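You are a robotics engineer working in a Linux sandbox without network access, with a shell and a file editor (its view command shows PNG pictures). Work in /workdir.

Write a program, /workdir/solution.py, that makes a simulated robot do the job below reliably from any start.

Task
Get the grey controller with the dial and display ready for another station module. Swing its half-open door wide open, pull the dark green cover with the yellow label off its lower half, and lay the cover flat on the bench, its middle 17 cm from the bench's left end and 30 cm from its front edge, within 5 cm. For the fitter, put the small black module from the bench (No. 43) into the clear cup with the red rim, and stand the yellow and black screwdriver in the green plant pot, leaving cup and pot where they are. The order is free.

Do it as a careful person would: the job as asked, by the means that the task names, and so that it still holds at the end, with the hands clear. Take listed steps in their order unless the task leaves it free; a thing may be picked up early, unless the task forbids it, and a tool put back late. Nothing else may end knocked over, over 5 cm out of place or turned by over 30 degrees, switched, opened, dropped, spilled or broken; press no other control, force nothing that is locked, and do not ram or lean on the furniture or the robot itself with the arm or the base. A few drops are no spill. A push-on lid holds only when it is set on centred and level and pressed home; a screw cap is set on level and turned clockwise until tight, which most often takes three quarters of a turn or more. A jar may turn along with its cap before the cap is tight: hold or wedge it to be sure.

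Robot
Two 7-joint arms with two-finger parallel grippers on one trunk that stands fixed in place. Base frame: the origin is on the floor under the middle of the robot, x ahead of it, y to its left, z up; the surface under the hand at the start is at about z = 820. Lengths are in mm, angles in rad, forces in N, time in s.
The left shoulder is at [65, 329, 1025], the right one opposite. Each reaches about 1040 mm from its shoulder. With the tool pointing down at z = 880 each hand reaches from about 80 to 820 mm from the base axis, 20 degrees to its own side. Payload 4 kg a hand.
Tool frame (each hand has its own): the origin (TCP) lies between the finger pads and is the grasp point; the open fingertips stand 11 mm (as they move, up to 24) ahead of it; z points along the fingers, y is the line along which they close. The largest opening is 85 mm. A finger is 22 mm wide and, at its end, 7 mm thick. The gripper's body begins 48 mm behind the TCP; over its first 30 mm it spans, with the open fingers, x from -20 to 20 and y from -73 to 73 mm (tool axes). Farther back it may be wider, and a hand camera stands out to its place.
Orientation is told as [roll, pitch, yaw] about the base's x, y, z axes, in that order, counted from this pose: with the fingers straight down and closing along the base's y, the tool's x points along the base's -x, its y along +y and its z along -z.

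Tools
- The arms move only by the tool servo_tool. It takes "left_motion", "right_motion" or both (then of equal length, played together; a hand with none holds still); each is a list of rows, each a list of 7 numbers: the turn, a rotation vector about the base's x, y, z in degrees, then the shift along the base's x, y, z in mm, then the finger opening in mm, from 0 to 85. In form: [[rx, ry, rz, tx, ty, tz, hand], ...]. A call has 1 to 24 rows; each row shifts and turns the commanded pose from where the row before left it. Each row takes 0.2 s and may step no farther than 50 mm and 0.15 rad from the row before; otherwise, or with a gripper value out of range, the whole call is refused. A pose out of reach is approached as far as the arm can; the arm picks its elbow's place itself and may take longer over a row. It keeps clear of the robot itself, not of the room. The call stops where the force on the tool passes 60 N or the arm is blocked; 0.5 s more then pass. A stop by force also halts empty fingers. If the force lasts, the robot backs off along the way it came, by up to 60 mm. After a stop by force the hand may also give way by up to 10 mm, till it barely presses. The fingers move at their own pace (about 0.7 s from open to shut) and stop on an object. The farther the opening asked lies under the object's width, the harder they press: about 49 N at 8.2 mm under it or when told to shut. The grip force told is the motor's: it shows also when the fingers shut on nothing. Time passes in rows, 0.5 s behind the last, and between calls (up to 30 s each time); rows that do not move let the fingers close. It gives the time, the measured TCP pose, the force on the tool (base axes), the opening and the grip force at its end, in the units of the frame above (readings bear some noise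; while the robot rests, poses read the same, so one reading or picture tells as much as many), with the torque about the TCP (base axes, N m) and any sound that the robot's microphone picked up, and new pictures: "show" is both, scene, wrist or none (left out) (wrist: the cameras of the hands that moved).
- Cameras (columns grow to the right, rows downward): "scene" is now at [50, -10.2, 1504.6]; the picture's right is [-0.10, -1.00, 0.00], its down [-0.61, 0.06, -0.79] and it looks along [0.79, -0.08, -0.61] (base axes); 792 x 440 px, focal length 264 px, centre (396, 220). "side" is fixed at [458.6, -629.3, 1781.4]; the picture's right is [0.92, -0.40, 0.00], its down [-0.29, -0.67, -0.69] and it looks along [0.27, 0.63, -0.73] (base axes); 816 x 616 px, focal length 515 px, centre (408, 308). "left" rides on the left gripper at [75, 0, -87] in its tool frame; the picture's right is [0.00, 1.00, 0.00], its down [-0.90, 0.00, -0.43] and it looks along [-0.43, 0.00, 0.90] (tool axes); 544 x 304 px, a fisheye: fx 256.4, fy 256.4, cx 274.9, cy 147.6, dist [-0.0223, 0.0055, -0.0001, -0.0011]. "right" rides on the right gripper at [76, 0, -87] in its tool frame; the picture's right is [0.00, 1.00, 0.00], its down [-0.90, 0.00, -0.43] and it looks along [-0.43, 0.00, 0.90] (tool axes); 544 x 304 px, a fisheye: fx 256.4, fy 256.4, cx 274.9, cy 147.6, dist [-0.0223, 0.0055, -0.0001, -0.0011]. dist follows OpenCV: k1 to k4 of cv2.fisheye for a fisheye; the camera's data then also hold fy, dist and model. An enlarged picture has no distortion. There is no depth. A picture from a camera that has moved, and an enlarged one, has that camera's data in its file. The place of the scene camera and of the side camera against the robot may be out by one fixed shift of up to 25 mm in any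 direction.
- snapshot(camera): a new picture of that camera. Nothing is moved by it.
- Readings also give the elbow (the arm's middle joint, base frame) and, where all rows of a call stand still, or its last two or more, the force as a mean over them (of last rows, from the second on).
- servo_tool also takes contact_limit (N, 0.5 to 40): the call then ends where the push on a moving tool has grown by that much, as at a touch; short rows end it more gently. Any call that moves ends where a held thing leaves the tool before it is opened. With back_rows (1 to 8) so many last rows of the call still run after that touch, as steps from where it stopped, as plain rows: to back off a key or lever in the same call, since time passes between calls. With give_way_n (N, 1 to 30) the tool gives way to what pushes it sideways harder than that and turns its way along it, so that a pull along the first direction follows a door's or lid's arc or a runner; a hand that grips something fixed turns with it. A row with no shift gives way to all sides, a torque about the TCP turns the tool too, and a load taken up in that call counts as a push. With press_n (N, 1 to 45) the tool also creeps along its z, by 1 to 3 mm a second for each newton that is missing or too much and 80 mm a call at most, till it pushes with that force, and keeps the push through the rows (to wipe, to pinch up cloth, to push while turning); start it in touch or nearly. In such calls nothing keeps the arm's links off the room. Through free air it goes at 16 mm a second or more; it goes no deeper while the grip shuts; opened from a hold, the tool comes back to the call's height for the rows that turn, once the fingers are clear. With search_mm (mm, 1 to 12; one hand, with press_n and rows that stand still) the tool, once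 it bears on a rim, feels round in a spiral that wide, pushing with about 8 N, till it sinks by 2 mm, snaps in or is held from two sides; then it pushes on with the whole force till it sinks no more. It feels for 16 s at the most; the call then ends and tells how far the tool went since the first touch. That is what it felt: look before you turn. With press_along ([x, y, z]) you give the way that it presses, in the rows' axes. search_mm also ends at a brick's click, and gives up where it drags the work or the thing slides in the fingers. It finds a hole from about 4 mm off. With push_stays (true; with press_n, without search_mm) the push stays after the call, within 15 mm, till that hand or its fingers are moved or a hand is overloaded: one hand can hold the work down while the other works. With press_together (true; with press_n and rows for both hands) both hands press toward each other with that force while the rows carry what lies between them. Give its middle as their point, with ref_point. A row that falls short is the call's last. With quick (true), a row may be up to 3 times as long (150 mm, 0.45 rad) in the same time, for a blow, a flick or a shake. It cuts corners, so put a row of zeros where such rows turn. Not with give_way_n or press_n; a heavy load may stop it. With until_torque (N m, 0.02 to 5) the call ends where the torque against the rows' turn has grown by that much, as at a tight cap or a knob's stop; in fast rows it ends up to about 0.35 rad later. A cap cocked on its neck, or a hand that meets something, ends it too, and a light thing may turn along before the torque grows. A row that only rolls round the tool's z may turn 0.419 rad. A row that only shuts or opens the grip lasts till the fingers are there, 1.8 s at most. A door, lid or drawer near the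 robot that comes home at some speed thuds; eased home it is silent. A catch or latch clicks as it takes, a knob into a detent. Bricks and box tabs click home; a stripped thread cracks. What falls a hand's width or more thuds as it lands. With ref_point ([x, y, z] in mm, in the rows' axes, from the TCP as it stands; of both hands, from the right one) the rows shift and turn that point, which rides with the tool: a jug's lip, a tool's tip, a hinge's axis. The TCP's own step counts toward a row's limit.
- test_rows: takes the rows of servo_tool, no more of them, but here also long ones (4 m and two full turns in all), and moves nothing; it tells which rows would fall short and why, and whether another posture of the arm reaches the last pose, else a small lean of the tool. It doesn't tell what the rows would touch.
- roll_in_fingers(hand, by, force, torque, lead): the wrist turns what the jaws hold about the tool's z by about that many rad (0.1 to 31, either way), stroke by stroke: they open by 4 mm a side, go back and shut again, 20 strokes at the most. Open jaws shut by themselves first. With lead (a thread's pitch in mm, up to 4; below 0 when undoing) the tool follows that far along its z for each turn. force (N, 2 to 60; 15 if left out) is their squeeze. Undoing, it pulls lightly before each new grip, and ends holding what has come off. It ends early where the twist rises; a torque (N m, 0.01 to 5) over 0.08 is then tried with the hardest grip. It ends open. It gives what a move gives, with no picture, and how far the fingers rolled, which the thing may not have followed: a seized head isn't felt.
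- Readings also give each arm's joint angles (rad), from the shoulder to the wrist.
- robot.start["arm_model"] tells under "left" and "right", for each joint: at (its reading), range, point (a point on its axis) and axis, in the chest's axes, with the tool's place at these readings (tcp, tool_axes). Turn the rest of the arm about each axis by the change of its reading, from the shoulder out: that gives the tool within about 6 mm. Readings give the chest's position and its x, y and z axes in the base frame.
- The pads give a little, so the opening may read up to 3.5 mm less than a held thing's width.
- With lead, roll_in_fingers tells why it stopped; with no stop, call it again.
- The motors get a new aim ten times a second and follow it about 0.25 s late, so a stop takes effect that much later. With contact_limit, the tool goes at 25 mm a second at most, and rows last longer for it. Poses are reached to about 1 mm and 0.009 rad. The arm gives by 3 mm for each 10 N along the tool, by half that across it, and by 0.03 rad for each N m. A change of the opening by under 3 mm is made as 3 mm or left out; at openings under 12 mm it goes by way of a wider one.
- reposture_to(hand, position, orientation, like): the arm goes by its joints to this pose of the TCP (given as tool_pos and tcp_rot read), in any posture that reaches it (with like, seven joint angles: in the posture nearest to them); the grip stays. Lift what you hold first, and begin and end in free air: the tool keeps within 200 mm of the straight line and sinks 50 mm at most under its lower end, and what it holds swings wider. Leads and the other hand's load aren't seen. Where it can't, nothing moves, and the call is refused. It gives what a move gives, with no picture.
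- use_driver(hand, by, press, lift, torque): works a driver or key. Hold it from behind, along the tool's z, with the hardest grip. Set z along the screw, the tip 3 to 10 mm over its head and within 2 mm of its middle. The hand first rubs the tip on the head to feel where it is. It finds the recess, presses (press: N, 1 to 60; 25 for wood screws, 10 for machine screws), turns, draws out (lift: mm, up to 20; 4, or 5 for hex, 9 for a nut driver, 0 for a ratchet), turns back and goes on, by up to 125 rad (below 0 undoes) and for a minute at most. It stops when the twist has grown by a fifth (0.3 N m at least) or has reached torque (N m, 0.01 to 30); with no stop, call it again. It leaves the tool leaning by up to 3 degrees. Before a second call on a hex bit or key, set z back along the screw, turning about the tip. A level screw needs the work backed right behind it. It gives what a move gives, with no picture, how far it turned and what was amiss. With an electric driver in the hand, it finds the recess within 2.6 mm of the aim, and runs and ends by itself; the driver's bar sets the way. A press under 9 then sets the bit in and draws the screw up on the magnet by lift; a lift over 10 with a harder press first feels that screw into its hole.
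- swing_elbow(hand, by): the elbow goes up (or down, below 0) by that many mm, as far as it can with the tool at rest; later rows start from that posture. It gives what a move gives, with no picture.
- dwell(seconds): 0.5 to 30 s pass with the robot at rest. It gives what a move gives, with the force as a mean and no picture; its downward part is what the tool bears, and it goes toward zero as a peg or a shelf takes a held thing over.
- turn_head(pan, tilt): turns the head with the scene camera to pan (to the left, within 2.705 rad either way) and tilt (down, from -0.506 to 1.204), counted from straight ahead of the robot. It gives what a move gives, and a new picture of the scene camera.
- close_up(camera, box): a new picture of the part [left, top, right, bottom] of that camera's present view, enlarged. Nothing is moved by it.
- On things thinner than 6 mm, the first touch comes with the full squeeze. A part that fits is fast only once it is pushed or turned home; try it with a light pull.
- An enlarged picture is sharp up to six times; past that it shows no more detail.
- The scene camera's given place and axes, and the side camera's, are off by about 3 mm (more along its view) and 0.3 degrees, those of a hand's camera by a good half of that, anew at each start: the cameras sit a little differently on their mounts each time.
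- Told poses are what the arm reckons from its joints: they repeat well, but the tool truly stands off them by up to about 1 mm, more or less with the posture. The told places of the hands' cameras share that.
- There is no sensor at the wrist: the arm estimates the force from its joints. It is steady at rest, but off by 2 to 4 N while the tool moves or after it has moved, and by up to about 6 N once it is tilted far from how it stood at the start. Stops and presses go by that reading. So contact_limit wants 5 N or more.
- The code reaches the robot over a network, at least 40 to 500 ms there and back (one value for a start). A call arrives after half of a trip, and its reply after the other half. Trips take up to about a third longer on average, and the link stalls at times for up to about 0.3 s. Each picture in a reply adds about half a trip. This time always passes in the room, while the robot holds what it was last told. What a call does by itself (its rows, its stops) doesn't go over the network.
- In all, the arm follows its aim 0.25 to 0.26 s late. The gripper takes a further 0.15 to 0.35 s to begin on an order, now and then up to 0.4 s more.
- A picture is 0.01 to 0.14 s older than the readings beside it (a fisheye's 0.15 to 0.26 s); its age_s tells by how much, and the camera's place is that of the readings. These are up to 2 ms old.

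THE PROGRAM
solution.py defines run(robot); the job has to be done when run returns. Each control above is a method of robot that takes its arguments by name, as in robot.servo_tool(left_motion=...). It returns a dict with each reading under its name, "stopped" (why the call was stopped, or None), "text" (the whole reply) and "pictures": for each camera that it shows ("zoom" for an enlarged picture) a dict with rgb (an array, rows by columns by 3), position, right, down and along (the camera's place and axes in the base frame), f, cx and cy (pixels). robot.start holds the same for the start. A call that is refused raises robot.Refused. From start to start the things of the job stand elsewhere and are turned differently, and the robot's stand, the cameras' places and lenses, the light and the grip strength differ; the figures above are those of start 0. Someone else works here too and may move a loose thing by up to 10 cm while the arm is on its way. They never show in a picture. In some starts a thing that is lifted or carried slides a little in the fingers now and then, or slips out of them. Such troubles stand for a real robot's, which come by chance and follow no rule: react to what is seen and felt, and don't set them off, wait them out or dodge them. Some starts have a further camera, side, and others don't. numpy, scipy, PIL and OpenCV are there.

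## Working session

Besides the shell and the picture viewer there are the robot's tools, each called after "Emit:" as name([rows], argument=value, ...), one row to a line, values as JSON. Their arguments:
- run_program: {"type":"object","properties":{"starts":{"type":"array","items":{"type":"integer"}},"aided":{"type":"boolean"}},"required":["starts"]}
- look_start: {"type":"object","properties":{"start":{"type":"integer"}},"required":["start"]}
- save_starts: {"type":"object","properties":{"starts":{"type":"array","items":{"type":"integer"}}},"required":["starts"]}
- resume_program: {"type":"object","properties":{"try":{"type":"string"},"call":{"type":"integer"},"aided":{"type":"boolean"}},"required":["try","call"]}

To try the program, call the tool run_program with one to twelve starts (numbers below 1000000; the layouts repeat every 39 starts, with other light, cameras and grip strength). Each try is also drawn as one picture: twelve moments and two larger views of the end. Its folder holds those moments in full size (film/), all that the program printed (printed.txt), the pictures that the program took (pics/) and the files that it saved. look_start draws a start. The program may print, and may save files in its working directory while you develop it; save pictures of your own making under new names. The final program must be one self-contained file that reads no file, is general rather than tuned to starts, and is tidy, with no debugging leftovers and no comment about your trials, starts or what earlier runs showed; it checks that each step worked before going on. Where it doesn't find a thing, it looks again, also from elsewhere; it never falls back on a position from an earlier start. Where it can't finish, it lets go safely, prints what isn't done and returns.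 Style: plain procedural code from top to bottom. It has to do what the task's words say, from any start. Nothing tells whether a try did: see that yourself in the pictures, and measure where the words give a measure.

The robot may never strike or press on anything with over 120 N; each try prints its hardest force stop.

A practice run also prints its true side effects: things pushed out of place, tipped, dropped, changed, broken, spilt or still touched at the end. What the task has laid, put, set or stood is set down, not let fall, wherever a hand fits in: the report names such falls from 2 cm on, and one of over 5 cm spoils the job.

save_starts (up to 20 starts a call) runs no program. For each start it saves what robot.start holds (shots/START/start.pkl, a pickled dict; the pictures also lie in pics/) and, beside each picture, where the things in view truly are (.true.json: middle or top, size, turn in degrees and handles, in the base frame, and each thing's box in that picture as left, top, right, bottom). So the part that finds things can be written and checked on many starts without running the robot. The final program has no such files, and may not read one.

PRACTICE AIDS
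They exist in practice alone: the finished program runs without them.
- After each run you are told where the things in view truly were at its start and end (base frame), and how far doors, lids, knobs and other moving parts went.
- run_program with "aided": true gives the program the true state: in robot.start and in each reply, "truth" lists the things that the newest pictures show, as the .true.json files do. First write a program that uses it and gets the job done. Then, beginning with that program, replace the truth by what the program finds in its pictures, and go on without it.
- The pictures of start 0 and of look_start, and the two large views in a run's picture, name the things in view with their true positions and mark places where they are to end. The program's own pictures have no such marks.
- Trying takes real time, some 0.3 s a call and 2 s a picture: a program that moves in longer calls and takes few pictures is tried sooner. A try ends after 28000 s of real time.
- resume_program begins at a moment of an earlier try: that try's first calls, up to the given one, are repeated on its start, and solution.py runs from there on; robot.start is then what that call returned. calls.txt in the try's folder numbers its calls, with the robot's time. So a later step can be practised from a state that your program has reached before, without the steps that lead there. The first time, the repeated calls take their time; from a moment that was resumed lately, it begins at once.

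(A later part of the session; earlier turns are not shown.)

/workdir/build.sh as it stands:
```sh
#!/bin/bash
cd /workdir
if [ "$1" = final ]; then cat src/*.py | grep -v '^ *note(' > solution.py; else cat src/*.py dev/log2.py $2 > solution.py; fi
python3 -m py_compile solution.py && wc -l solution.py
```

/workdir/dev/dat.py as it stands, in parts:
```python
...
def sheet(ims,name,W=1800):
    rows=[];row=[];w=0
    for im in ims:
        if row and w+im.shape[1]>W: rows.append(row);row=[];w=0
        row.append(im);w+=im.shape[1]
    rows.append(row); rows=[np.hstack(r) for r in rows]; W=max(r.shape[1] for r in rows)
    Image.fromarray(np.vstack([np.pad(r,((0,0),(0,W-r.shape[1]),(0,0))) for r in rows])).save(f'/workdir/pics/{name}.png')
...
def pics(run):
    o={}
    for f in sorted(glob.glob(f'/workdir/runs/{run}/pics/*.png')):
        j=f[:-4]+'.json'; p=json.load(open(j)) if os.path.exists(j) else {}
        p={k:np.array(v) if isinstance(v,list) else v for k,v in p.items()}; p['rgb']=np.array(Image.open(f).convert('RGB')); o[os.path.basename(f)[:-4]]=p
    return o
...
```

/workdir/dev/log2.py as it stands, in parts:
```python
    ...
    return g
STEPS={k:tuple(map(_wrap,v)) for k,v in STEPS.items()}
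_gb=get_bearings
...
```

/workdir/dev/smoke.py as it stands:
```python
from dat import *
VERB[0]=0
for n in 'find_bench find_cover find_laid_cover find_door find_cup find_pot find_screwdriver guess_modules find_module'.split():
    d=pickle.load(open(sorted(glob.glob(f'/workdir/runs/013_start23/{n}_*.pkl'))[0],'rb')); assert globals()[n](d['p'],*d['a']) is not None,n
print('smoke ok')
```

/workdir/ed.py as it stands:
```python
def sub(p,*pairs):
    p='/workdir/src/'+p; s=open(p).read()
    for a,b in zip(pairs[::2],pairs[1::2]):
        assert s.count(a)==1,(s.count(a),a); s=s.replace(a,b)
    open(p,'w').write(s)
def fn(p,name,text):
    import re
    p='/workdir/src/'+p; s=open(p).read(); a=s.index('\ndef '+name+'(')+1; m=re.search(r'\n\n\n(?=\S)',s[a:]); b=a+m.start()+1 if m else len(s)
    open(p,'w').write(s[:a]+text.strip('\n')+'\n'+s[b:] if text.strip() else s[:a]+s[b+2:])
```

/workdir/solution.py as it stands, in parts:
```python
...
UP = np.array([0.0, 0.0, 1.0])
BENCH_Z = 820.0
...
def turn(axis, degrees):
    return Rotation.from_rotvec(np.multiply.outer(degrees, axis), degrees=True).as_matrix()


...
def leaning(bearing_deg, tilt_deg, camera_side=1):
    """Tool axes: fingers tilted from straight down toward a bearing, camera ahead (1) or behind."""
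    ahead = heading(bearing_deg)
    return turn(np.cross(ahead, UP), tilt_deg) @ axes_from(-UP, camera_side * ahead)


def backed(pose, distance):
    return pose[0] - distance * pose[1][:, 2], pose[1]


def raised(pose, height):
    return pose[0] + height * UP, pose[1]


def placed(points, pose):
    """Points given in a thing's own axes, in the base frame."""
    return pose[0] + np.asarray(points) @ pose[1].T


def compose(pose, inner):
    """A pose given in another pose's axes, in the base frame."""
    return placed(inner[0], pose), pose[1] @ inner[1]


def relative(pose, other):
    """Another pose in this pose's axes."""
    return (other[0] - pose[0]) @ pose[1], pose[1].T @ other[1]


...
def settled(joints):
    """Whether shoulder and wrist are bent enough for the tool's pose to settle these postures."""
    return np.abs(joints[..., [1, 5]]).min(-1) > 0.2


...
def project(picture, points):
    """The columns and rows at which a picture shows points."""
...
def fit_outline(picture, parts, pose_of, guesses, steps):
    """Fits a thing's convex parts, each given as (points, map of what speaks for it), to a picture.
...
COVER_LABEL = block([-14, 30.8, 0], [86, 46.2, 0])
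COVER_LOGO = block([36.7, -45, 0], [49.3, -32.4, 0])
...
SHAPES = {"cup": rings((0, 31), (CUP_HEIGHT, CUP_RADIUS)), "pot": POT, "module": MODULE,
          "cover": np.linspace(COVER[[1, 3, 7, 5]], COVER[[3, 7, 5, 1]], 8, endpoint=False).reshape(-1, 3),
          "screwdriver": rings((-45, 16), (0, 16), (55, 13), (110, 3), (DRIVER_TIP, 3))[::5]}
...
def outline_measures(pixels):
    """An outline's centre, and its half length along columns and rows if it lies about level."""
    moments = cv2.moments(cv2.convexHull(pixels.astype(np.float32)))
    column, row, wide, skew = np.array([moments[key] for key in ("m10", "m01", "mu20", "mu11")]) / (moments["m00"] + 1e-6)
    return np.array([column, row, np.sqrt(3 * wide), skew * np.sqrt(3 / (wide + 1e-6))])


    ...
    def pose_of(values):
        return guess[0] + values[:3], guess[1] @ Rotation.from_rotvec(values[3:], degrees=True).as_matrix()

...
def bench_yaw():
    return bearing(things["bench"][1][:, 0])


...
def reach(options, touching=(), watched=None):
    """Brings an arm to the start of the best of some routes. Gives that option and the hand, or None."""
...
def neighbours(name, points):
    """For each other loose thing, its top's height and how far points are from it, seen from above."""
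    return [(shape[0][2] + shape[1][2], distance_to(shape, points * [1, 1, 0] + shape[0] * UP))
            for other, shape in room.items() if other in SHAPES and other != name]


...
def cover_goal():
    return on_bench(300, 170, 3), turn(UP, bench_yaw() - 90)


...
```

```bash
cd /workdir && sed -i "s#p='/workdir/src/'+p;#p='/workdir/src/'+p.removesuffix('.py')+'.py';#" ed.py && cat >> /tmp/e1.py <<'E'
sub('b_motion','''        trouble = (np.maximum(60 - gaps, 0) / 12) ** 2 + (np.maximum(1030 - places[..., 2], 0) / 40) ** 2 + 3 * ~settled(ways)
''','''        too_near, too_low = np.maximum(60 - gaps, 0), np.maximum(1030 - places[..., 2], 0)
        trouble = (too_near / 12) ** 2 + (too_low / 40) ** 2 + 3 * ~settled(ways)
''')
sub('d_find','''    column, row, wide, skew = np.array([moments[key] for key in ("m10", "m01", "mu20", "mu11")]) / (moments["m00"] + 1e-6)
''','''    column, row, wide, skew = (moments[key] / (moments["m00"] + 1e-6) for key in ("m10", "m01", "mu20", "mu11"))
''','''        label, logo = (outline_measures(project(picture, placed(mark, pose_of(values)))) for mark in (COVER_LABEL, COVER_LOGO))
''','''        pose = pose_of(values)
        label, logo = (outline_measures(project(picture, placed(mark, pose))) for mark in (COVER_LABEL, COVER_LOGO))
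''','''        guesses = [[*(guess[:2] + shift), yaw] for yaw in range(0, 360, 20) for shift in itertools.product((-6, 0, 6), repeat=2)]
        fits.append(fit_outline(picture, parts, lambda v: (np.array([*v[:2], BENCH_Z + height]), turn(UP, v[2]) @ tipped),
                                guesses, [3, 3, 8]))
''','''        def pose_of(values):
            return np.array([*values[:2], BENCH_Z + height]), turn(UP, values[2]) @ tipped

        guesses = itertools.product(guess[0] + [-6, 0, 6], guess[1] + [-6, 0, 6], range(0, 360, 20))
        fits.append(fit_outline(picture, parts, pose_of, guesses, [3, 3, 8]))
''')
sub('e_survey','''    for distance in (225, 290):
        there = reach((abs(way - 30) / 10, [backed((placed([-40, 0, 0], mount) + 40 * UP, leaning(bench_yaw() + way, 100)), distance)])
''','''    aim = placed([-40, 40, 0], mount)
    for distance in (225, 290):
        there = reach((abs(way - 30) / 10, [backed((aim, leaning(bench_yaw() + way, 100)), distance)])
''')
sub('f_jobs','''        yield (abs(tilt - 90) + last - first + 30) / 10 + (90 - roll) / 15, [backed(sweep[0], 110), *sweep, backed(sweep[-1], 100)]
''','''        cost = (abs(tilt - 90) + last - first + 30) / 10 + (90 - roll) / 15
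        yield cost, [backed(sweep[0], 110), *sweep, backed(sweep[-1], 100)]
''','''        for height in (230, 200):
            yield (230 - height) / 5, hold, 30, [backed(hold, 50), raised(compose(cover_goal(), relative(pose, hold)), height)]
''','''        at_goal = compose(cover_goal(), relative(pose, hold))
        for height in (230, 200):
            yield (230 - height) / 5, hold, 30, [backed(hold, 50), raised(at_goal, height)]
''','''        gap = min((distances.min() for _, distances in neighbours("cover", placed(SHAPES["cover"], laid))), default=np.inf)
''','''        edge = placed(SHAPES["cover"], laid)
        gap = min((distances.min() for _, distances in neighbours("cover", edge)), default=np.inf)
''')
E
PYTHONPATH=/workdir python3 /tmp/e1.py; sed -i 's/STEPS={k:tuple(map(_wrap,v)) for/STEPS={k:(*map(_wrap,v[:2]),*v[2:]) for/' dev/log2.py; ./build.sh final; awk 'length>120{print FILENAME":"FNR": "$0}' src/*.py; cd dev; OMP_NUM_THREADS=1 python3 -W ignore smoke.py; python3 -m pyflakes ../solution.py 2>&1 | head; cd ..
```

```text
1324 solution.py
smoke ok
python3.13: No module named pyflakes
```

Emit:
run_program(starts=[107,108,110,111,112,113,114,115,116,134])

```text
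start 107: the program ran to its end; ended at 296 s after 140 calls; force stops 0; side effects: none; picture: runs/016_start107/film.png
truly, at the start (base frame, mm): controller door middle [725.0, 249.0, 1277.0], turned to 80.0 degrees (shut 0.0, open 165.0); terminal cover middle [874.0, 70.0, 1224.0], turned -90.0 degrees; bench top top [565.0, -380.0, 820.0], turned -90.0 degrees; station module middle [613.0, 175.0, 837.0], turned -82.0 degrees; catch cup middle [521.0, -1.0, 868.0], turned -17.0 degrees; flat screwdriver middle [332.0, 241.0, 835.0], turned 87.0 degrees; plastic plant pot middle [466.0, -384.0, 880.0], turned -173.0 degrees; door latch middle [603.0, 234.0, 1258.0], turned to 0.0 degrees (shut 90.0, open 0.0); sponge middle [330.0, -500.0, 836.0]; catch cup middle [655.0, -510.0, 868.0], turned -90.0 degrees; block battery middle [616.0, -149.0, 828.0], turned -70.0 degrees
truly, at the end (base frame, mm): controller door middle [841.0, 407.0, 1277.0], turned to 160.8 degrees (shut 0.0, open 165.0); terminal cover middle [491.0, 215.0, 829.0], turned -90.0 degrees; bench top top [565.0, -380.0, 820.0], turned -90.0 degrees; station module middle [521.0, 5.0, 841.0], turned 178.0 degrees; catch cup middle [521.0, 0.0, 868.0], turned -17.0 degrees; flat screwdriver middle [500.0, -363.0, 927.0], turned -149.0 degrees; plastic plant pot middle [466.0, -384.0, 880.0], turned -173.0 degrees; insulating tape middle [300.0, -700.0, 829.0], turned -90.0 degrees; cross screwdriver middle [270.0, -950.0, 835.0], turned -90.0 degrees; barbed elbow middle [487.0, -802.0, 831.0], turned -90.0 degrees; barbed tee middle [487.0, -868.0, 831.0], turned -90.0 degrees; samples tray middle [510.0, -840.0, 840.0], turned -90.0 degrees; sponge middle [330.0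, -500.0, 836.0]; pipe offcut middle [500.0, -660.0, 828.0], turned -60.0 degrees
truly, parts that move: controller door turns from 0 (shut) to 165 (open) degrees: 80 at the start, 80 to 160.8 on the way, 160.8 at the end; door latch turns from 90 (shut) to 0 (open) degrees: 0 at the start, 0 to 0 on the way, 0 at the end; station one bleed lever turns from 0 (shut) to 90 (open) degrees: 0 at the start, 0 to 0 on the way, 0 at the end; drip timer door turns from 0 (shut) to 115 (open) degrees: 0 at the start, 0 to 0 on the way, 0 at the end; rain bypass switch slides from 0 (shut) to 13 (open) mm: -0 at the start, -0 to -0 on the way, -0 at the end; controller dial turns from 0 (shut) to 315 (open) degrees: 0 at the start, 0 to 0 on the way, 0 at the end; rain sensor test pin slides from 0 (shut) to 4 (open) mm: -0 at the start, -0 to -0 on the way, -0 at the end; receiver antenna turns from 0 (shut) to 90 (open) degrees: 0 at the start, 0 to 0 on the way, 0 at the end
All done.

start 108: the program ran to its end; ended at 370 s after 179 calls; force stops 0; side effects: none; picture: runs/016_start108/film.png
truly, at the start (base frame, mm): controller door middle [725.0, 199.0, 1277.0], turned to 80.0 degrees (shut 0.0, open 165.0); terminal cover middle [874.0, 20.0, 1224.0], turned -90.0 degrees; bench top top [565.0, -430.0, 820.0], turned -90.0 degrees; station module middle [613.0, 125.0, 837.0], turned -82.0 degrees; catch cup middle [631.0, -108.0, 868.0], turned -153.0 degrees; flat screwdriver middle [229.0, 210.0, 835.0], turned 97.0 degrees; plastic plant pot middle [450.0, -122.0, 880.0], turned -142.0 degrees; door latch middle [603.0, 184.0, 1258.0], turned to 0.0 degrees (shut 90.0, open 0.0); sponge middle [330.0, -550.0, 836.0]; block battery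 middle [616.0, -199.0, 828.0], turned -70.0 degrees; catch cup middle [655.0, -560.0, 868.0], turned -90.0 degrees
truly, at the end (base frame, mm): controller door middle [842.0, 358.0, 1277.0], turned to 161.2 degrees (shut 0.0, open 165.0); terminal cover middle [498.0, 170.0, 829.0], turned -90.0 degrees; bench top top [565.0, -430.0, 820.0], turned -90.0 degrees; station module middle [624.0, -105.0, 835.0], turned -178.0 degrees; catch cup middle [629.0, -106.0, 868.0], turned -151.0 degrees; flat screwdriver middle [462.0, -163.0, 925.0], turned 85.0 degrees; plastic plant pot middle [450.0, -121.0, 880.0], turned -143.0 degrees; insulating tape middle [300.0, -750.0, 829.0], turned -90.0 degrees; cross screwdriver middle [270.0, -1000.0, 835.0], turned -90.0 degrees; sponge middle [330.0, -550.0, 836.0]; barbed elbow middle [487.0, -852.0, 831.0], turned -90.0 degrees; barbed tee middle [487.0, -918.0, 831.0], turned -90.0 degrees; pipe offcut middle [500.0, -710.0, 828.0], turned -60.0 degrees; samples tray middle [510.0, -890.0, 840.0], turned -90.0 degrees
truly, parts that move: controller door turns from 0 (shut) to 165 (open) degrees: 80 at the start, 80 to 161.2 on the way, 161.2 at the end; door latch turns from 90 (shut) to 0 (open) degrees: 0 at the start, 0 to 0 on the way, 0 at the end; station one bleed lever turns from 0 (shut) to 90 (open) degrees: 0 at the start, 0 to 0 on the way, 0 at the end; drip timer door turns from 0 (shut) to 115 (open) degrees: 0 at the start, 0 to 0 on the way, 0 at the end; station three bleed lever turns from 0 (shut) to 90 (open) degrees: 0 at the start, 0 to 0 on the way, 0 at the end; controller dial turns from 0 (shut) to 315 (open) degrees: 0 at the start, 0 to 0 on the way, 0 at the end; receiver antenna turns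 from 0 (shut) to 90 (open) degrees: 0 at the start, 0 to 0 on the way, 0 at the end; program slider slides from 0 (shut) to 20 (open) mm: 0 at the start, 0 to 0 on the way, 0 at the end
All done.

start 110: the program ran to its end; ended at 314 s after 137 calls; force stops 0; side effects: none; picture: runs/016_start110/film.png
truly, at the start (base frame, mm): controller door middle [775.0, 149.0, 1277.0], turned to 80.0 degrees (shut 0.0, open 165.0); terminal cover middle [924.0, -30.0, 1224.0], turned -90.0 degrees; bench top top [615.0, -480.0, 820.0], turned -90.0 degrees; station module middle [663.0, 75.0, 837.0], turned -82.0 degrees; catch cup middle [541.0, -184.0, 868.0], turned -127.0 degrees; flat screwdriver middle [290.0, 87.0, 835.0], turned -70.0 degrees; plastic plant pot middle [716.0, -387.0, 880.0], turned 14.0 degrees; door latch middle [653.0, 134.0, 1258.0], turned to 0.0 degrees (shut 90.0, open 0.0); sponge middle [380.0, -600.0, 836.0]; block battery middle [666.0, -249.0, 828.0], turned -70.0 degrees
truly, at the end (base frame, mm): controller door middle [887.0, 306.0, 1277.0], turned to 159.4 degrees (shut 0.0, open 165.0); terminal cover middle [526.0, 107.0, 829.0], turned -90.0 degrees; bench top top [615.0, -480.0, 820.0], turned -90.0 degrees; station module middle [539.0, -191.0, 841.0], turned -24.0 degrees; catch cup middle [539.0, -189.0, 868.0], turned -124.0 degrees; flat screwdriver middle [753.0, -388.0, 926.0], turned 176.0 degrees; plastic plant pot middle [715.0, -387.0, 880.0], turned 14.0 degrees; insulating tape middle [350.0, -800.0, 829.0], turned -90.0 degrees; sponge middle [380.0, -600.0, 836.0]; cross screwdriver middle [320.0, -1050.0, 835.0], turned -90.0 degrees
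truly, parts that move: controller door turns from 0 (shut) to 165 (open) degrees: 80 at the start, 80 to 159.4 on the way, 159.4 at the end; door latch turns from 90 (shut) to 0 (open) degrees: 0 at the start, 0 to 0 on the way, 0 at the end; drip timer door turns from 0 (shut) to 115 (open) degrees: 0 at the start, 0 to 0 on the way, 0 at the end; controller dial turns from 0 (shut) to 315 (open) degrees: 0 at the start, 0 to 0 on the way, 0 at the end; controller start button slides from 0 (shut) to 2 (open) mm: -0 at the start, -0 to -0 on the way, -0 at the end; next button slides from 0 (shut) to 2 (open) mm: -0 at the start, -0 to -0 on the way, -0 at the end; station one bleed lever turns from 0 (shut) to 90 (open) degrees: 0 at the start, 0 to 0 on the way, 0 at the end; program slider slides from 0 (shut) to 20 (open) mm: 0 at the start, 0 to 0 on the way, 0 at the end
All done.

start 111: the program ran to its end; ended at 275 s after 124 calls; force stops 0; side effects: none; picture: runs/016_start111/film.png
truly, at the start (base frame, mm): controller door middle [725.0, 99.0, 1277.0], turned to 80.0 degrees (shut 0.0, open 165.0); terminal cover middle [874.0, -80.0, 1224.0], turned -90.0 degrees; bench top top [565.0, -530.0, 820.0], turned -90.0 degrees; station module middle [613.0, 25.0, 837.0], turned -82.0 degrees; catch cup middle [601.0, -76.0, 868.0], turned 141.0 degrees; flat screwdriver middle [287.0, 108.0, 835.0], turned 99.0 degrees; plastic plant pot middle [430.0, -246.0, 880.0], turned 174.0 degrees; door latch middle [603.0, 84.0, 1258.0], turned to 0.0 degrees (shut 90.0, open 0.0); block battery middle [616.0, -299.0, 828.0], turned -70.0 degrees; sponge middle [330.0, -650.0, 836.0]
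truly, at the end (base frame, mm): controller door middle [838.0, 257.0, 1277.0], turned to 160.0 degrees (shut 0.0, open 165.0); terminal cover middle [490.0, 66.0, 829.0], turned -90.0 degrees; bench top top [565.0, -530.0, 820.0], turned -90.0 degrees; station module middle [594.0, -80.0, 835.0], turned 141.0 degrees; catch cup middle [599.0, -78.0, 868.0], turned 139.0 degrees; flat screwdriver middle [432.0, -207.0, 927.0], turned -87.0 degrees; plastic plant pot middle [430.0, -246.0, 880.0], turned 174.0 degrees; insulating tape middle [300.0, -850.0, 829.0], turned -90.0 degrees; sponge middle [330.0, -650.0, 836.0]; pipe offcut middle [500.0, -810.0, 828.0], turned -60.0 degrees; cross screwdriver middle [270.0, -1100.0, 835.0], turned -90.0 degrees; barbed elbow middle [487.0, -952.0, 831.0], turned -90.0 degrees
truly, parts that move: controller door turns from 0 (shut) to 165 (open) degrees: 80 at the start, 80 to 160 on the way, 160 at the end; door latch turns from 90 (shut) to 0 (open) degrees: 0 at the start, 0 to 0 on the way, 0 at the end; station one bleed lever turns from 0 (shut) to 90 (open) degrees: 0 at the start, 0 to 0 on the way, 0 at the end; drip timer door turns from 0 (shut) to 115 (open) degrees: 0 at the start, 0 to 0 on the way, 0 at the end; controller dial turns from 0 (shut) to 315 (open) degrees: 0 at the start, 0 to 0 on the way, 0 at the end; receiver antenna turns from 0 (shut) to 90 (open) degrees: 0 at the start, 0 to 0 on the way, 0 at the end; controller start button slides from 0 (shut) to 2 (open) mm: -0 at the start, -0 to -0 on the way, -0 at the end; station three bleed lever turns from 0 (shut) to 90 (open) degrees: 0 at the start, 0 to 0 on the way, 0 at the end
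All done.

start 112: the program ran to its end; ended at 480 s after 246 calls; force stops 0; side effects: none; picture: runs/016_start112/film.png
truly, at the start (base frame, mm): controller door middle [725.0, 149.0, 1277.0], turned to 80.0 degrees (shut 0.0, open 165.0); terminal cover middle [874.0, -30.0, 1224.0], turned -90.0 degrees; bench top top [565.0, -480.0, 820.0], turned -90.0 degrees; station module middle [613.0, 75.0, 837.0], turned -82.0 degrees; catch cup middle [637.0, -147.0, 868.0], turned -112.0 degrees; flat screwdriver middle [349.0, 12.0, 835.0], turned -144.0 degrees; plastic plant pot middle [469.0, -414.0, 880.0], turned 174.0 degrees; door latch middle [603.0, 134.0, 1258.0], turned to 0.0 degrees (shut 90.0, open 0.0); block battery middle [616.0, -249.0, 828.0], turned -70.0 degrees; sponge middle [330.0, -600.0, 836.0]
truly, at the end (base frame, mm): controller door middle [839.0, 307.0, 1277.0], turned to 160.0 degrees (shut 0.0, open 165.0); terminal cover middle [489.0, 112.0, 829.0], turned -90.0 degrees; bench top top [565.0, -480.0, 820.0], turned -90.0 degrees; station module middle [584.0, -3.0, 842.0], turned -97.0 degrees; catch cup middle [637.0, -147.0, 868.0], turned -112.0 degrees; flat screwdriver middle [486.0, -380.0, 926.0], turned -118.0 degrees; plastic plant pot middle [469.0, -415.0, 880.0], turned 174.0 degrees; insulating tape middle [300.0, -800.0, 829.0], turned -90.0 degrees; sponge middle [330.0, -600.0, 836.0]; cross screwdriver middle [270.0, -1050.0, 835.0], turned -90.0 degrees; barbed elbow middle [487.0, -902.0, 831.0], turned -90.0 degrees; pipe offcut middle [500.0, -760.0, 828.0], turned -60.0 degrees; barbed tee middle [487.0, -968.0, 831.0], turned -90.0 degrees
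truly, parts that move: controller door turns from 0 (shut) to 165 (open) degrees: 80 at the start, 80 to 160 on the way, 160 at the end; door latch turns from 90 (shut) to 0 (open) degrees: 0 at the start, 0 to 0 on the way, 0 at the end; drip timer door turns from 0 (shut) to 115 (open) degrees: 0 at the start, 0 to 0 on the way, 0 at the end; controller dial turns from 0 (shut) to 315 (open) degrees: 0 at the start, 0 to 0 on the way, 0 at the end; station one bleed lever turns from 0 (shut) to 90 (open) degrees: 0 at the start, 0 to 0 on the way, 0 at the end; controller start button slides from 0 (shut) to 2 (open) mm: -0 at the start, -0 to -0 on the way, -0 at the end; receiver antenna turns from 0 (shut) to 90 (open) degrees: 0 at the start, 0 to 0 on the way, 0 at the end; next button slides from 0 (shut) to 2 (open) mm: -0 at the start, -0 to -0 on the way, -0 at the end
Not done: put the module into the cup

start 113: the program ran to its end; ended at 448 s after 191 calls; force stops 0; side effects: none; picture: runs/016_start113/film.png
truly, at the start (base frame, mm): controller door middle [825.0, 149.0, 1277.0], turned to 80.0 degrees (shut 0.0, open 165.0); terminal cover middle [974.0, -30.0, 1224.0], turned -90.0 degrees; bench top top [665.0, -480.0, 820.0], turned -90.0 degrees; station module middle [713.0, 75.0, 837.0], turned -82.0 degrees; catch cup middle [584.0, -94.0, 868.0], turned -79.0 degrees; flat screwdriver middle [389.0, 165.0, 835.0], turned 2.0 degrees; plastic plant pot middle [578.0, -276.0, 880.0], turned 49.0 degrees; sponge middle [430.0, -600.0, 836.0]; door latch middle [703.0, 134.0, 1258.0], turned to 0.0 degrees (shut 90.0, open 0.0)
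truly, at the end (base frame, mm): controller door middle [938.0, 307.0, 1277.0], turned to 159.8 degrees (shut 0.0, open 165.0); terminal cover middle [586.0, 113.0, 829.0], turned -90.0 degrees; bench top top [665.0, -480.0, 820.0], turned -90.0 degrees; station module middle [589.0, -92.0, 841.0], turned -176.0 degrees; catch cup middle [584.0, -94.0, 868.0], turned -79.0 degrees; flat screwdriver middle [389.0, 165.0, 835.0], turned 2.0 degrees; plastic plant pot middle [578.0, -276.0, 880.0], turned 49.0 degrees; insulating tape middle [400.0, -800.0, 829.0], turned -90.0 degrees; sponge middle [430.0, -600.0, 836.0]; cross screwdriver middle [370.0, -1050.0, 835.0], turned -90.0 degrees
truly, parts that move: controller door turns from 0 (shut) to 165 (open) degrees: 80 at the start, 80 to 159.8 on the way, 159.8 at the end; door latch turns from 90 (shut) to 0 (open) degrees: 0 at the start, 0 to 0 on the way, 0 at the end; drip timer door turns from 0 (shut) to 115 (open) degrees: 0 at the start, 0 to 0 on the way, 0 at the end; station one bleed lever turns from 0 (shut) to 90 (open) degrees: 0 at the start, 0 to 0 on the way, 0 at the end; controller dial turns from 0 (shut) to 315 (open) degrees: 0 at the start, 0 to 0 on the way, 0 at the end; rain bypass switch slides from 0 (shut) to 13 (open) mm: -0 at the start, -0 to -0 on the way, -0 at the end; receiver antenna turns from 0 (shut) to 90 (open) degrees: 0 at the start, 0 to 0 on the way, 0 at the end; controller start button slides from 0 (shut) to 2 (open) mm: -0 at the start, -0 to -0 on the way, -0 at the end
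Not done: stand the screwdriver in the pot

start 114: the program ran to its end; ended at 287 s after 127 calls; force stops 0; side effects: none; picture: runs/016_start114/film.png
truly, at the start (base frame, mm): controller door middle [725.0, 199.0, 1277.0], turned to 80.0 degrees (shut 0.0, open 165.0); terminal cover middle [874.0, 20.0, 1224.0], turned -90.0 degrees; bench top top [565.0, -430.0, 820.0], turned -90.0 degrees; station module middle [613.0, 125.0, 837.0], turned -82.0 degrees; catch cup middle [637.0, 49.0, 868.0], turned -11.0 degrees; flat screwdriver middle [343.0, 120.0, 835.0], turned 10.0 degrees; plastic plant pot middle [539.0, -321.0, 880.0], turned -110.0 degrees; door latch middle [603.0, 184.0, 1258.0], turned to 0.0 degrees (shut 90.0, open 0.0); sponge middle [330.0, -550.0, 836.0]; block battery middle [616.0, -199.0, 828.0], turned -70.0 degrees; catch cup middle [655.0, -560.0, 868.0], turned -90.0 degrees
truly, at the end (base frame, mm): controller door middle [840.0, 357.0, 1277.0], turned to 160.7 degrees (shut 0.0, open 165.0); terminal cover middle [494.0, 165.0, 829.0], turned -90.0 degrees; bench top top [565.0, -430.0, 820.0], turned -90.0 degrees; station module middle [644.0, 54.0, 841.0], turned 82.0 degrees; catch cup middle [641.0, 51.0, 868.0], turned -11.0 degrees; flat screwdriver middle [563.0, -290.0, 927.0], turned -123.0 degrees; plastic plant pot middle [539.0, -321.0, 880.0], turned -110.0 degrees; insulating tape middle [300.0, -750.0, 829.0], turned -90.0 degrees; cross screwdriver middle [270.0, -1000.0, 835.0], turned -90.0 degrees; sponge middle [330.0, -550.0, 836.0]; barbed elbow middle [487.0, -852.0, 831.0], turned -90.0 degrees; barbed tee middle [487.0, -918.0, 831.0], turned -90.0 degrees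; pipe offcut middle [500.0, -710.0, 828.0], turned -60.0 degrees; samples tray middle [510.0, -890.0, 840.0], turned -90.0 degrees
truly, parts that move: controller door turns from 0 (shut) to 165 (open) degrees: 80 at the start, 80 to 160.7 on the way, 160.7 at the end; door latch turns from 90 (shut) to 0 (open) degrees: 0 at the start, 0 to 0 on the way, 0 at the end; station one bleed lever turns from 0 (shut) to 90 (open) degrees: 0 at the start, 0 to 0 on the way, 0 at the end; drip timer door turns from 0 (shut) to 115 (open) degrees: 0 at the start, 0 to 0 on the way, 0 at the end; controller dial turns from 0 (shut) to 315 (open) degrees: 0 at the start, 0 to 0 on the way, 0 at the end; receiver antenna turns from 0 (shut) to 90 (open) degrees: 0 at the start, 0 to 0 on the way, 0 at the end; rain sensor test pin slides from 0 (shut) to 4 (open) mm: -0 at the start, -0 to -0 on the way, -0 at the end; controller start button slides from 0 (shut) to 2 (open) mm: -0 at the start, -0 to -0 on the way, -0 at the end
All done.

start 115: the program ran to its end; ended at 308 s after 133 calls; force stops 0; side effects: none; picture: runs/016_start115/film.png
truly, at the start (base frame, mm): controller door middle [775.0, 199.0, 1277.0], turned to 80.0 degrees (shut 0.0, open 165.0); terminal cover middle [924.0, 20.0, 1224.0], turned -90.0 degrees; bench top top [615.0, -430.0, 820.0], turned -90.0 degrees; station module middle [663.0, 125.0, 837.0], turned -82.0 degrees; catch cup middle [551.0, -60.0, 868.0], turned -94.0 degrees; flat screwdriver middle [321.0, -56.0, 835.0], turned -87.0 degrees; plastic plant pot middle [560.0, -437.0, 880.0], turned 11.0 degrees; door latch middle [653.0, 184.0, 1258.0], turned to 0.0 degrees (shut 90.0, open 0.0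); sponge middle [380.0, -550.0, 836.0]; block battery middle [666.0, -199.0, 828.0], turned -70.0 degrees
truly, at the end (base frame, mm): controller door middle [887.0, 357.0, 1277.0], turned to 159.5 degrees (shut 0.0, open 165.0); terminal cover middle [540.0, 156.0, 829.0], turned -90.0 degrees; bench top top [615.0, -430.0, 820.0], turned -90.0 degrees; station module middle [553.0, -58.0, 841.0], turned 175.0 degrees; catch cup middle [552.0, -59.0, 868.0], turned -94.0 degrees; flat screwdriver middle [592.0, -436.0, 921.0], turned -178.0 degrees; plastic plant pot middle [560.0, -437.0, 880.0], turned 10.0 degrees; insulating tape middle [350.0, -750.0, 829.0], turned -90.0 degrees; cross screwdriver middle [320.0, -1000.0, 835.0], turned -90.0 degrees; sponge middle [380.0, -550.0, 836.0]; barbed elbow middle [537.0, -852.0, 831.0], turned -90.0 degrees
truly, parts that move: controller door turns from 0 (shut) to 165 (open) degrees: 80 at the start, 80 to 159.5 on the way, 159.5 at the end; door latch turns from 90 (shut) to 0 (open) degrees: 0 at the start, 0 to 0 on the way, 0 at the end; station one bleed lever turns from 0 (shut) to 90 (open) degrees: 0 at the start, 0 to 0 on the way, 0 at the end; drip timer door turns from 0 (shut) to 115 (open) degrees: 0 at the start, 0 to 0 on the way, 0 at the end; controller dial turns from 0 (shut) to 315 (open) degrees: 0 at the start, 0 to 0 on the way, 0 at the end; receiver antenna turns from 0 (shut) to 90 (open) degrees: 0 at the start, 0 to 0 on the way, 0 at the end; controller start button slides from 0 (shut) to 2 (open) mm: -0 at the start, -0 to -0 on the way, -0 at the end; next button slides from 0 (shut) to 2 (open) mm: -0 at the start, -0 to -0 on the way, -0 at the end
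All done.

start 116: the program ran to its end; ended at 466 s after 207 calls; force stops 0; side effects: none; picture: runs/016_start116/film.png
truly, at the start (base frame, mm): controller door middle [725.0, 199.0, 1277.0], turned to 80.0 degrees (shut 0.0, open 165.0); terminal cover middle [874.0, 20.0, 1224.0], turned -90.0 degrees; bench top top [565.0, -430.0, 820.0], turned -90.0 degrees; station module middle [613.0, 125.0, 837.0], turned -82.0 degrees; catch cup middle [583.0, 3.0, 868.0], turned 74.0 degrees; flat screwdriver middle [318.0, -104.0, 835.0], turned 76.0 degrees; plastic plant pot middle [497.0, -145.0, 880.0], turned 175.0 degrees; door latch middle [603.0, 184.0, 1258.0], turned to 0.0 degrees (shut 90.0, open 0.0); sponge middle [330.0, -550.0, 836.0]; block battery middle [616.0, -199.0, 828.0], turned -70.0 degrees; catch cup middle [655.0, -560.0, 868.0], turned -90.0 degrees
truly, at the end (base frame, mm): controller door middle [840.0, 357.0, 1277.0], turned to 160.4 degrees (shut 0.0, open 165.0); terminal cover middle [495.0, 164.0, 829.0], turned -90.0 degrees; bench top top [565.0, -430.0, 820.0], turned -90.0 degrees; station module middle [609.0, 152.0, 831.0], turned 42.0 degrees; catch cup middle [583.0, 3.0, 868.0], turned 74.0 degrees; flat screwdriver middle [520.0, -179.0, 927.0], turned 119.0 degrees; plastic plant pot middle [497.0, -146.0, 880.0], turned 175.0 degrees; insulating tape middle [300.0, -750.0, 829.0], turned -90.0 degrees; cross screwdriver middle [270.0, -1000.0, 835.0], turned -90.0 degrees; sponge middle [330.0, -550.0, 836.0]; barbed elbow middle [487.0, -852.0, 831.0], turned -90.0 degrees; barbed tee middle [487.0, -918.0, 831.0], turned -90.0 degrees; pipe offcut middle [500.0, -710.0, 828.0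], turned -60.0 degrees; samples tray middle [510.0, -890.0, 840.0], turned -90.0 degrees
truly, parts that move: controller door turns from 0 (shut) to 165 (open) degrees: 80 at the start, 80 to 160.4 on the way, 160.4 at the end; door latch turns from 90 (shut) to 0 (open) degrees: 0 at the start, 0 to 0 on the way, 0 at the end; station one bleed lever turns from 0 (shut) to 90 (open) degrees: 0 at the start, 0 to 0 on the way, 0 at the end; drip timer door turns from 0 (shut) to 115 (open) degrees: 0 at the start, 0 to 0 on the way, 0 at the end; station three bleed lever turns from 0 (shut) to 90 (open) degrees: 0 at the start, 0 to 0 on the way, 0 at the end; controller dial turns from 0 (shut) to 315 (open) degrees: 0 at the start, 0 to 0 on the way, 0 at the end; controller start button slides from 0 (shut) to 2 (open) mm: -0 at the start, -0 to -0 on the way, -0 at the end; receiver antenna turns from 0 (shut) to 90 (open) degrees: 0 at the start, 0 to 0 on the way, 0 at the end
Not done: put the module into the cup

start 134: the program ran to its end; ended at 310 s after 128 calls; force stops 0; side effects: none; picture: runs/016_start134/film.png
truly, at the start (base frame, mm): controller door middle [725.0, 199.0, 1277.0], turned to 80.0 degrees (shut 0.0, open 165.0); terminal cover middle [874.0, 20.0, 1224.0], turned -90.0 degrees; bench top top [565.0, -430.0, 820.0], turned -90.0 degrees; station module middle [613.0, 125.0, 837.0], turned -82.0 degrees; catch cup middle [685.0, 7.0, 868.0], turned -140.0 degrees; flat screwdriver middle [281.0, 42.0, 835.0], turned 48.0 degrees; plastic plant pot middle [464.0, -211.0, 880.0], turned 168.0 degrees; door latch middle [603.0, 184.0, 1258.0], turned to 0.0 degrees (shut 90.0, open 0.0); sponge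 middle [330.0, -550.0, 836.0]; block battery middle [616.0, -199.0, 828.0], turned -70.0 degrees; catch cup middle [655.0, -560.0, 868.0], turned -90.0 degrees
truly, at the end (base frame, mm): controller door middle [838.0, 357.0, 1277.0], turned to 160.0 degrees (shut 0.0, open 165.0); terminal cover middle [487.0, 160.0, 829.0], turned -90.0 degrees; bench top top [565.0, -430.0, 820.0], turned -90.0 degrees; station module middle [688.0, 8.0, 841.0], turned 100.0 degrees; catch cup middle [684.0, 7.0, 868.0], turned -140.0 degrees; flat screwdriver middle [485.0, -178.0, 926.0], turned -113.0 degrees; plastic plant pot middle [464.0, -211.0, 880.0], turned 168.0 degrees; insulating tape middle [300.0, -750.0, 829.0], turned -90.0 degrees; cross screwdriver middle [270.0, -1000.0, 835.0], turned -90.0 degrees; sponge middle [330.0, -550.0, 836.0]; barbed elbow middle [487.0, -852.0, 831.0], turned -90.0 degrees; barbed tee middle [487.0, -918.0, 831.0], turned -90.0 degrees; pipe offcut middle [500.0, -710.0, 828.0], turned -60.0 degrees; samples tray middle [510.0, -890.0, 840.0], turned -90.0 degrees
truly, parts that move: controller door turns from 0 (shut) to 165 (open) degrees: 80 at the start, 80 to 160 on the way, 160 at the end; door latch turns from 90 (shut) to 0 (open) degrees: 0 at the start, 0 to 0 on the way, 0 at the end; station one bleed lever turns from 0 (shut) to 90 (open) degrees: 0 at the start, 0 to 0 on the way, 0 at the end; drip timer door turns from 0 (shut) to 115 (open) degrees: 0 at the start, 0 to 0 on the way, 0 at the end; rain bypass switch slides from 0 (shut) to 13 (open) mm: -0 at the start, -0 to -0 on the way, -0 at the end; controller dial turns from 0 (shut) to 315 (open) degrees: 0 at the start, 0 to 0 on the way, 0 at the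 end; receiver antenna turns from 0 (shut) to 90 (open) degrees: 0 at the start, 0 to 0 on the way, 0 at the end; rain sensor test pin slides from 0 (shut) to 4 (open) mm: -0 at the start, -0 to -0 on the way, -0 at the end
All done.
```

```bash
cd /workdir; cp solution.py dev/final_v1.py; for s in 112 116 113; do echo == $s; sed -n '38,110p' runs/016_start$s/calls.txt | cut -c1-70 | awk '{printf "%s | ", $0}' | sed 's/  */ /g' | cut -c1-2600; echo; done
```

```text
== 112
38 95.2 s turn_head | 39 95.3 s close_up | 40 97.0 s turn_head | 41 97.2 s close_up | 42 98.5 s close_up | 43 104.8 s reposture_to | 44 107.8 s reposture_to | 45 110.4 s servo_tool | 46 111.6 s servo_tool | 47 111.7 s snapshot | 48 111.8 s close_up | 49 113.0 s servo_tool | 50 115.4 s servo_tool | 51 117.0 s servo_tool | 52 118.2 s servo_tool | 53 120.1 s servo_tool | 54 121.7 s servo_tool | 55 124.6 s reposture_to | 56 128.8 s reposture_to | 57 129.9 s turn_head | 58 130.0 s close_up | 59 131.3 s close_up | 60 137.5 s reposture_to | 61 140.0 s reposture_to | 62 141.5 s servo_tool | 63 142.7 s servo_tool | 64 142.8 s snapshot | 65 142.9 s close_up | 66 144.5 s servo_tool | 67 148.2 s reposture_to | 68 151.5 s reposture_to | 69 152.6 s turn_head | 70 152.8 s close_up | 71 154.0 s close_up | 72 160.2 s reposture_to | 73 162.7 s reposture_to | 74 163.7 s servo_tool | 75 164.9 s servo_tool | 76 165.0 s snapshot | 77 165.1 s close_up | 78 166.8 s servo_tool | 79 170.6 s reposture_to | 80 173.6 s reposture_to | 81 174.7 s turn_head | 82 174.9 s close_up | 83 176.2 s close_up | 84 182.8 s reposture_to | 85 184.9 s reposture_to | 86 185.9 s servo_tool | 87 187.2 s servo_tool | 88 187.2 s snapshot | 89 187.4 s close_up | 90 189.0 s servo_tool | 91 192.6 s reposture_to | 92 196.0 s reposture_to | 93 197.1 s turn_head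 | 94 197.2 s close_up | 95 198.5 s close_up | 96 199.9 s turn_head | 97 200.1 s close_up | 98 207.2 s reposture_to | 99 209.0 s reposture_to | 100 210.6 s reposture_to | 101 211.8 s servo_tool | 102 213.1 s servo_tool | 103 213.2 s snapshot | 104 214.8 s servo_tool | 105 217.2 s servo_tool | 106 219.3 s servo_tool | 107 220.5 s servo_tool | 108 222.3 s servo_tool | 109 223.9 s servo_tool | 110 226.7 s reposture_to | 

== 116
38 109.9 s reposture_to | 39 112.2 s reposture_to | 40 114.0 s servo_tool | 41 115.5 s servo_tool | 42 115.8 s snapshot | 43 116.4 s close_up | 44 118.0 s servo_tool | 45 120.6 s servo_tool | 46 122.4 s servo_tool | 47 123.9 s servo_tool | 48 125.5 s servo_tool | 49 127.1 s servo_tool | 50 129.4 s servo_tool | 51 132.9 s reposture_to | 52 135.5 s reposture_to | 53 136.8 s turn_head | 54 137.3 s close_up | 55 138.9 s close_up | 56 144.8 s reposture_to | 57 147.2 s reposture_to | 58 148.9 s servo_tool | 59 150.4 s servo_tool | 60 150.7 s snapshot | 61 151.2 s close_up | 62 153.3 s servo_tool | 63 157.2 s reposture_to | 64 160.3 s reposture_to | 65 161.6 s turn_head | 66 162.1 s close_up | 67 163.8 s close_up | 68 170.1 s reposture_to | 69 172.9 s reposture_to | 70 174.9 s servo_tool | 71 176.3 s servo_tool | 72 176.7 s snapshot | 73 177.2 s close_up | 74 179.2 s servo_tool | 75 182.6 s reposture_to | 76 186.1 s reposture_to | 77 187.5 s turn_head | 78 188.0 s close_up | 79 189.6 s close_up | 80 196.4 s reposture_to | 81 198.9 s reposture_to | 82 200.9 s servo_tool | 83 202.4 s servo_tool | 84 202.8 s snapshot | 85 203.3 s close_up | 86 205.2 s servo_tool | 87 209.1 s reposture_to | 88 212.2 s reposture_to | 89 213.5 s turn_head | 90 214.0 s close_up | 91 215.7 s close_up | 92 217.6 s turn_head | 93 218.1 s close_up | 94 225.4 s reposture_to | 95 227.3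 s reposture_to | 96 230.0 s reposture_to | 97 231.7 s servo_tool | 98 233.2 s servo_tool | 99 233.5 s snapshot | 100 235.6 s servo_tool | 101 238.2 s servo_tool | 102 240.2 s servo_tool | 103 241.7 s servo_tool | 104 247.5 s servo_tool | 105 249.2 s servo_tool | 106 250.6 s turn_head | 107 251.1 s close_up | 108 253.0 s servo_tool | 109 256.6 s servo_tool | 110 258.1 s servo_tool | 

== 113
38 100.0 s turn_head | 39 100.4 s close_up | 40 102.4 s close_up | 41 108.5 s reposture_to | 42 110.7 s reposture_to | 43 112.3 s servo_tool | 44 113.7 s servo_tool | 45 114.1 s snapshot | 46 114.6 s close_up | 47 116.1 s servo_tool | 48 118.6 s servo_tool | 49 120.8 s servo_tool | 50 122.3 s servo_tool | 51 128.0 s servo_tool | 52 129.5 s servo_tool | 53 129.8 s snapshot | 54 131.3 s servo_tool | 55 136.2 s servo_tool | 56 137.8 s servo_tool | 57 140.8 s servo_tool | 58 145.7 s reposture_to | 59 149.5 s reposture_to | 60 150.7 s turn_head | 61 151.1 s close_up | 62 153.8 s turn_head | 63 154.2 s close_up | 64 161.5 s reposture_to | 65 163.0 s reposture_to | 66 165.3 s reposture_to | 67 166.9 s servo_tool | 68 168.3 s servo_tool | 69 168.5 s snapshot | 70 170.8 s servo_tool | 71 175.0 s reposture_to | 72 179.5 s reposture_to | 73 180.7 s turn_head | 74 181.1 s close_up | 75 188.2 s reposture_to | 76 189.9 s reposture_to | 77 192.7 s reposture_to | 78 193.9 s servo_tool | 79 195.2 s servo_tool | 80 195.5 s snapshot | 81 197.8 s servo_tool | 82 201.3 s reposture_to | 83 205.7 s reposture_to | 84 207.0 s reposture_to | 85 208.2 s turn_head | 86 208.6 s close_up | 87 215.5 s reposture_to | 88 217.4 s reposture_to | 89 220.2 s reposture_to | 90 221.4 s servo_tool | 91 222.8 s servo_tool | 92 223.1 s snapshot | 93 225.5 s servo_tool | 94 229.6 s reposture_to | 95 233.6 s reposture_to | 96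 234.8 s turn_head | 97 235.2 s close_up | 98 242.8 s reposture_to | 99 244.6 s reposture_to | 100 246.8 s reposture_to | 101 248.0 s servo_tool | 102 249.4 s servo_tool | 103 249.6 s snapshot | 104 251.8 s servo_tool | 105 256.0 s reposture_to | 106 259.7 s reposture_to | 107 261.0 s turn_head | 108 261.4 s close_up | 109 264.6 s turn_head | 110 265.0 s close_up | 
```

```bash
cd /workdir/dev && cat > t6.py <<'E'
from dat import *
ims=[]
for run,ns in (('016_start112',(48,59,64,65)),('016_start116',(43,55,60,61)),('016_start113',(63,69,80))):
    for k,p in pics(run).items():
        if int(k[:3]) in ns:
            h=300; im=cv2.resize(p['rgb'],(p['rgb'].shape[1]*h//p['rgb'].shape[0],h),interpolation=cv2.INTER_AREA); cv2.putText(im,run[-3:]+' '+k,(3,14),0,.5,(255,0,0),1); ims.append(im)
sheet(ims,'v1',1800)
E
python3 -W ignore t6.py; ls ../runs/016_start112/pics | head -50 | tr '\n' ' '
```

```text
000_left.json 000_left.png 000_right.json 000_right.png 000_scene.json 000_scene.png 000_side.json 000_side.png 008_scene.json 008_scene.png 009_scene.json 009_scene.png 010_zoom.json 010_zoom.png 011_zoom.json 011_zoom.png 021_right.json 021_right.png 022_zoom.json 022_zoom.png 030_scene.json 030_scene.png 031_scene.json 031_scene.png 032_zoom.json 032_zoom.png 051_scene.json 051_scene.png 052_zoom.json 052_zoom.png 053_scene.json 053_scene.png 054_zoom.json 054_zoom.png 055_zoom.json 055_zoom.png 062_right.json 062_right.png 063_zoom.json 063_zoom.png 074_scene.json 074_scene.png 075_zoom.json 075_zoom.png 076_zoom.json 076_zoom.png 082_right.json 082_right.png 083_zoom.json 083_zoom.png 
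```

View /workdir/pics/v1.png

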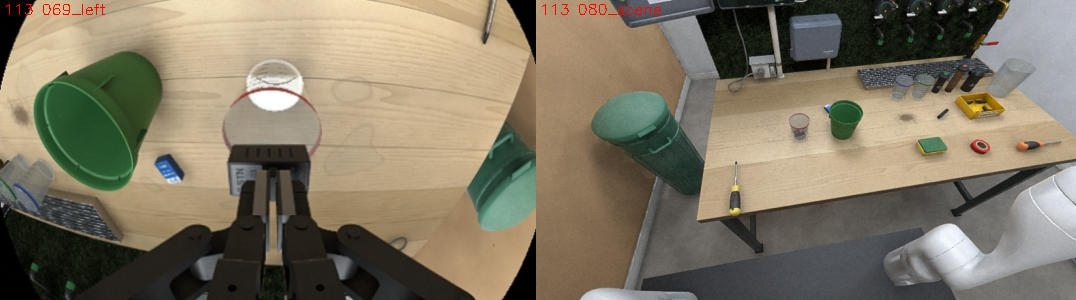

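```bash
cd /workdir/dev && for s in 112 116 113; do ls ../runs/016_start$s/pics | grep png | sed -n '14,44p' | sed 's/.png//' | tr '\n' ' '; echo; done; cat ../runs/016_start112/pics/083_zoom.json | tr -d ' \n' | cut -c1-600
```

```text
051_scene 052_zoom 053_scene 054_zoom 055_zoom 062_right 063_zoom 074_scene 075_zoom 076_zoom 082_right 083_zoom 088_scene 089_zoom 090_zoom 096_right 097_zoom 102_scene 103_zoom 104_zoom 110_right 111_zoom 116_scene 117_zoom 118_zoom 119_scene 120_zoom 127_right 137_scene 138_zoom 145_right 
046_scene 047_zoom 048_scene 049_zoom 050_zoom 056_left 058_zoom 070_scene 071_zoom 072_zoom 078_left 079_zoom 084_scene 085_zoom 086_zoom 092_left 093_zoom 098_scene 099_zoom 100_zoom 106_left 107_zoom 112_scene 113_zoom 114_zoom 115_scene 116_zoom 123_left 131_scene 132_zoom 144_scene 
048_scene 049_zoom 050_scene 051_zoom 052_zoom 058_left 059_zoom 069_left 078_scene 079_zoom 080_scene 081_zoom 088_right 093_scene 094_zoom 101_right 107_scene 108_zoom 115_right 120_scene 121_zoom 128_right 132_scene 133_zoom 134_scene 135_zoom 136_scene 137_zoom 143_left 144_zoom 159_scene 
{"position":[660.3,-10.5,1023.8],"right":[-0.1125,-0.9936,0.0076],"down":[-0.896,0.1048,0.4316],"along":[-0.4297,0.0417,-0.9021],"f":1075.7,"cx":271.6,"cy":263.3,"age_s":0.244}
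```

```bash
cd /workdir/dev && sed -i "s/(48,59,64,65)/(62,63,76,82,83)/; s/(43,55,60,61)/(58,72,78,79)/; s/(63,69,80)/(88,101)/" t6.py && python3 -W ignore t6.py
```

```text
(no output)
```

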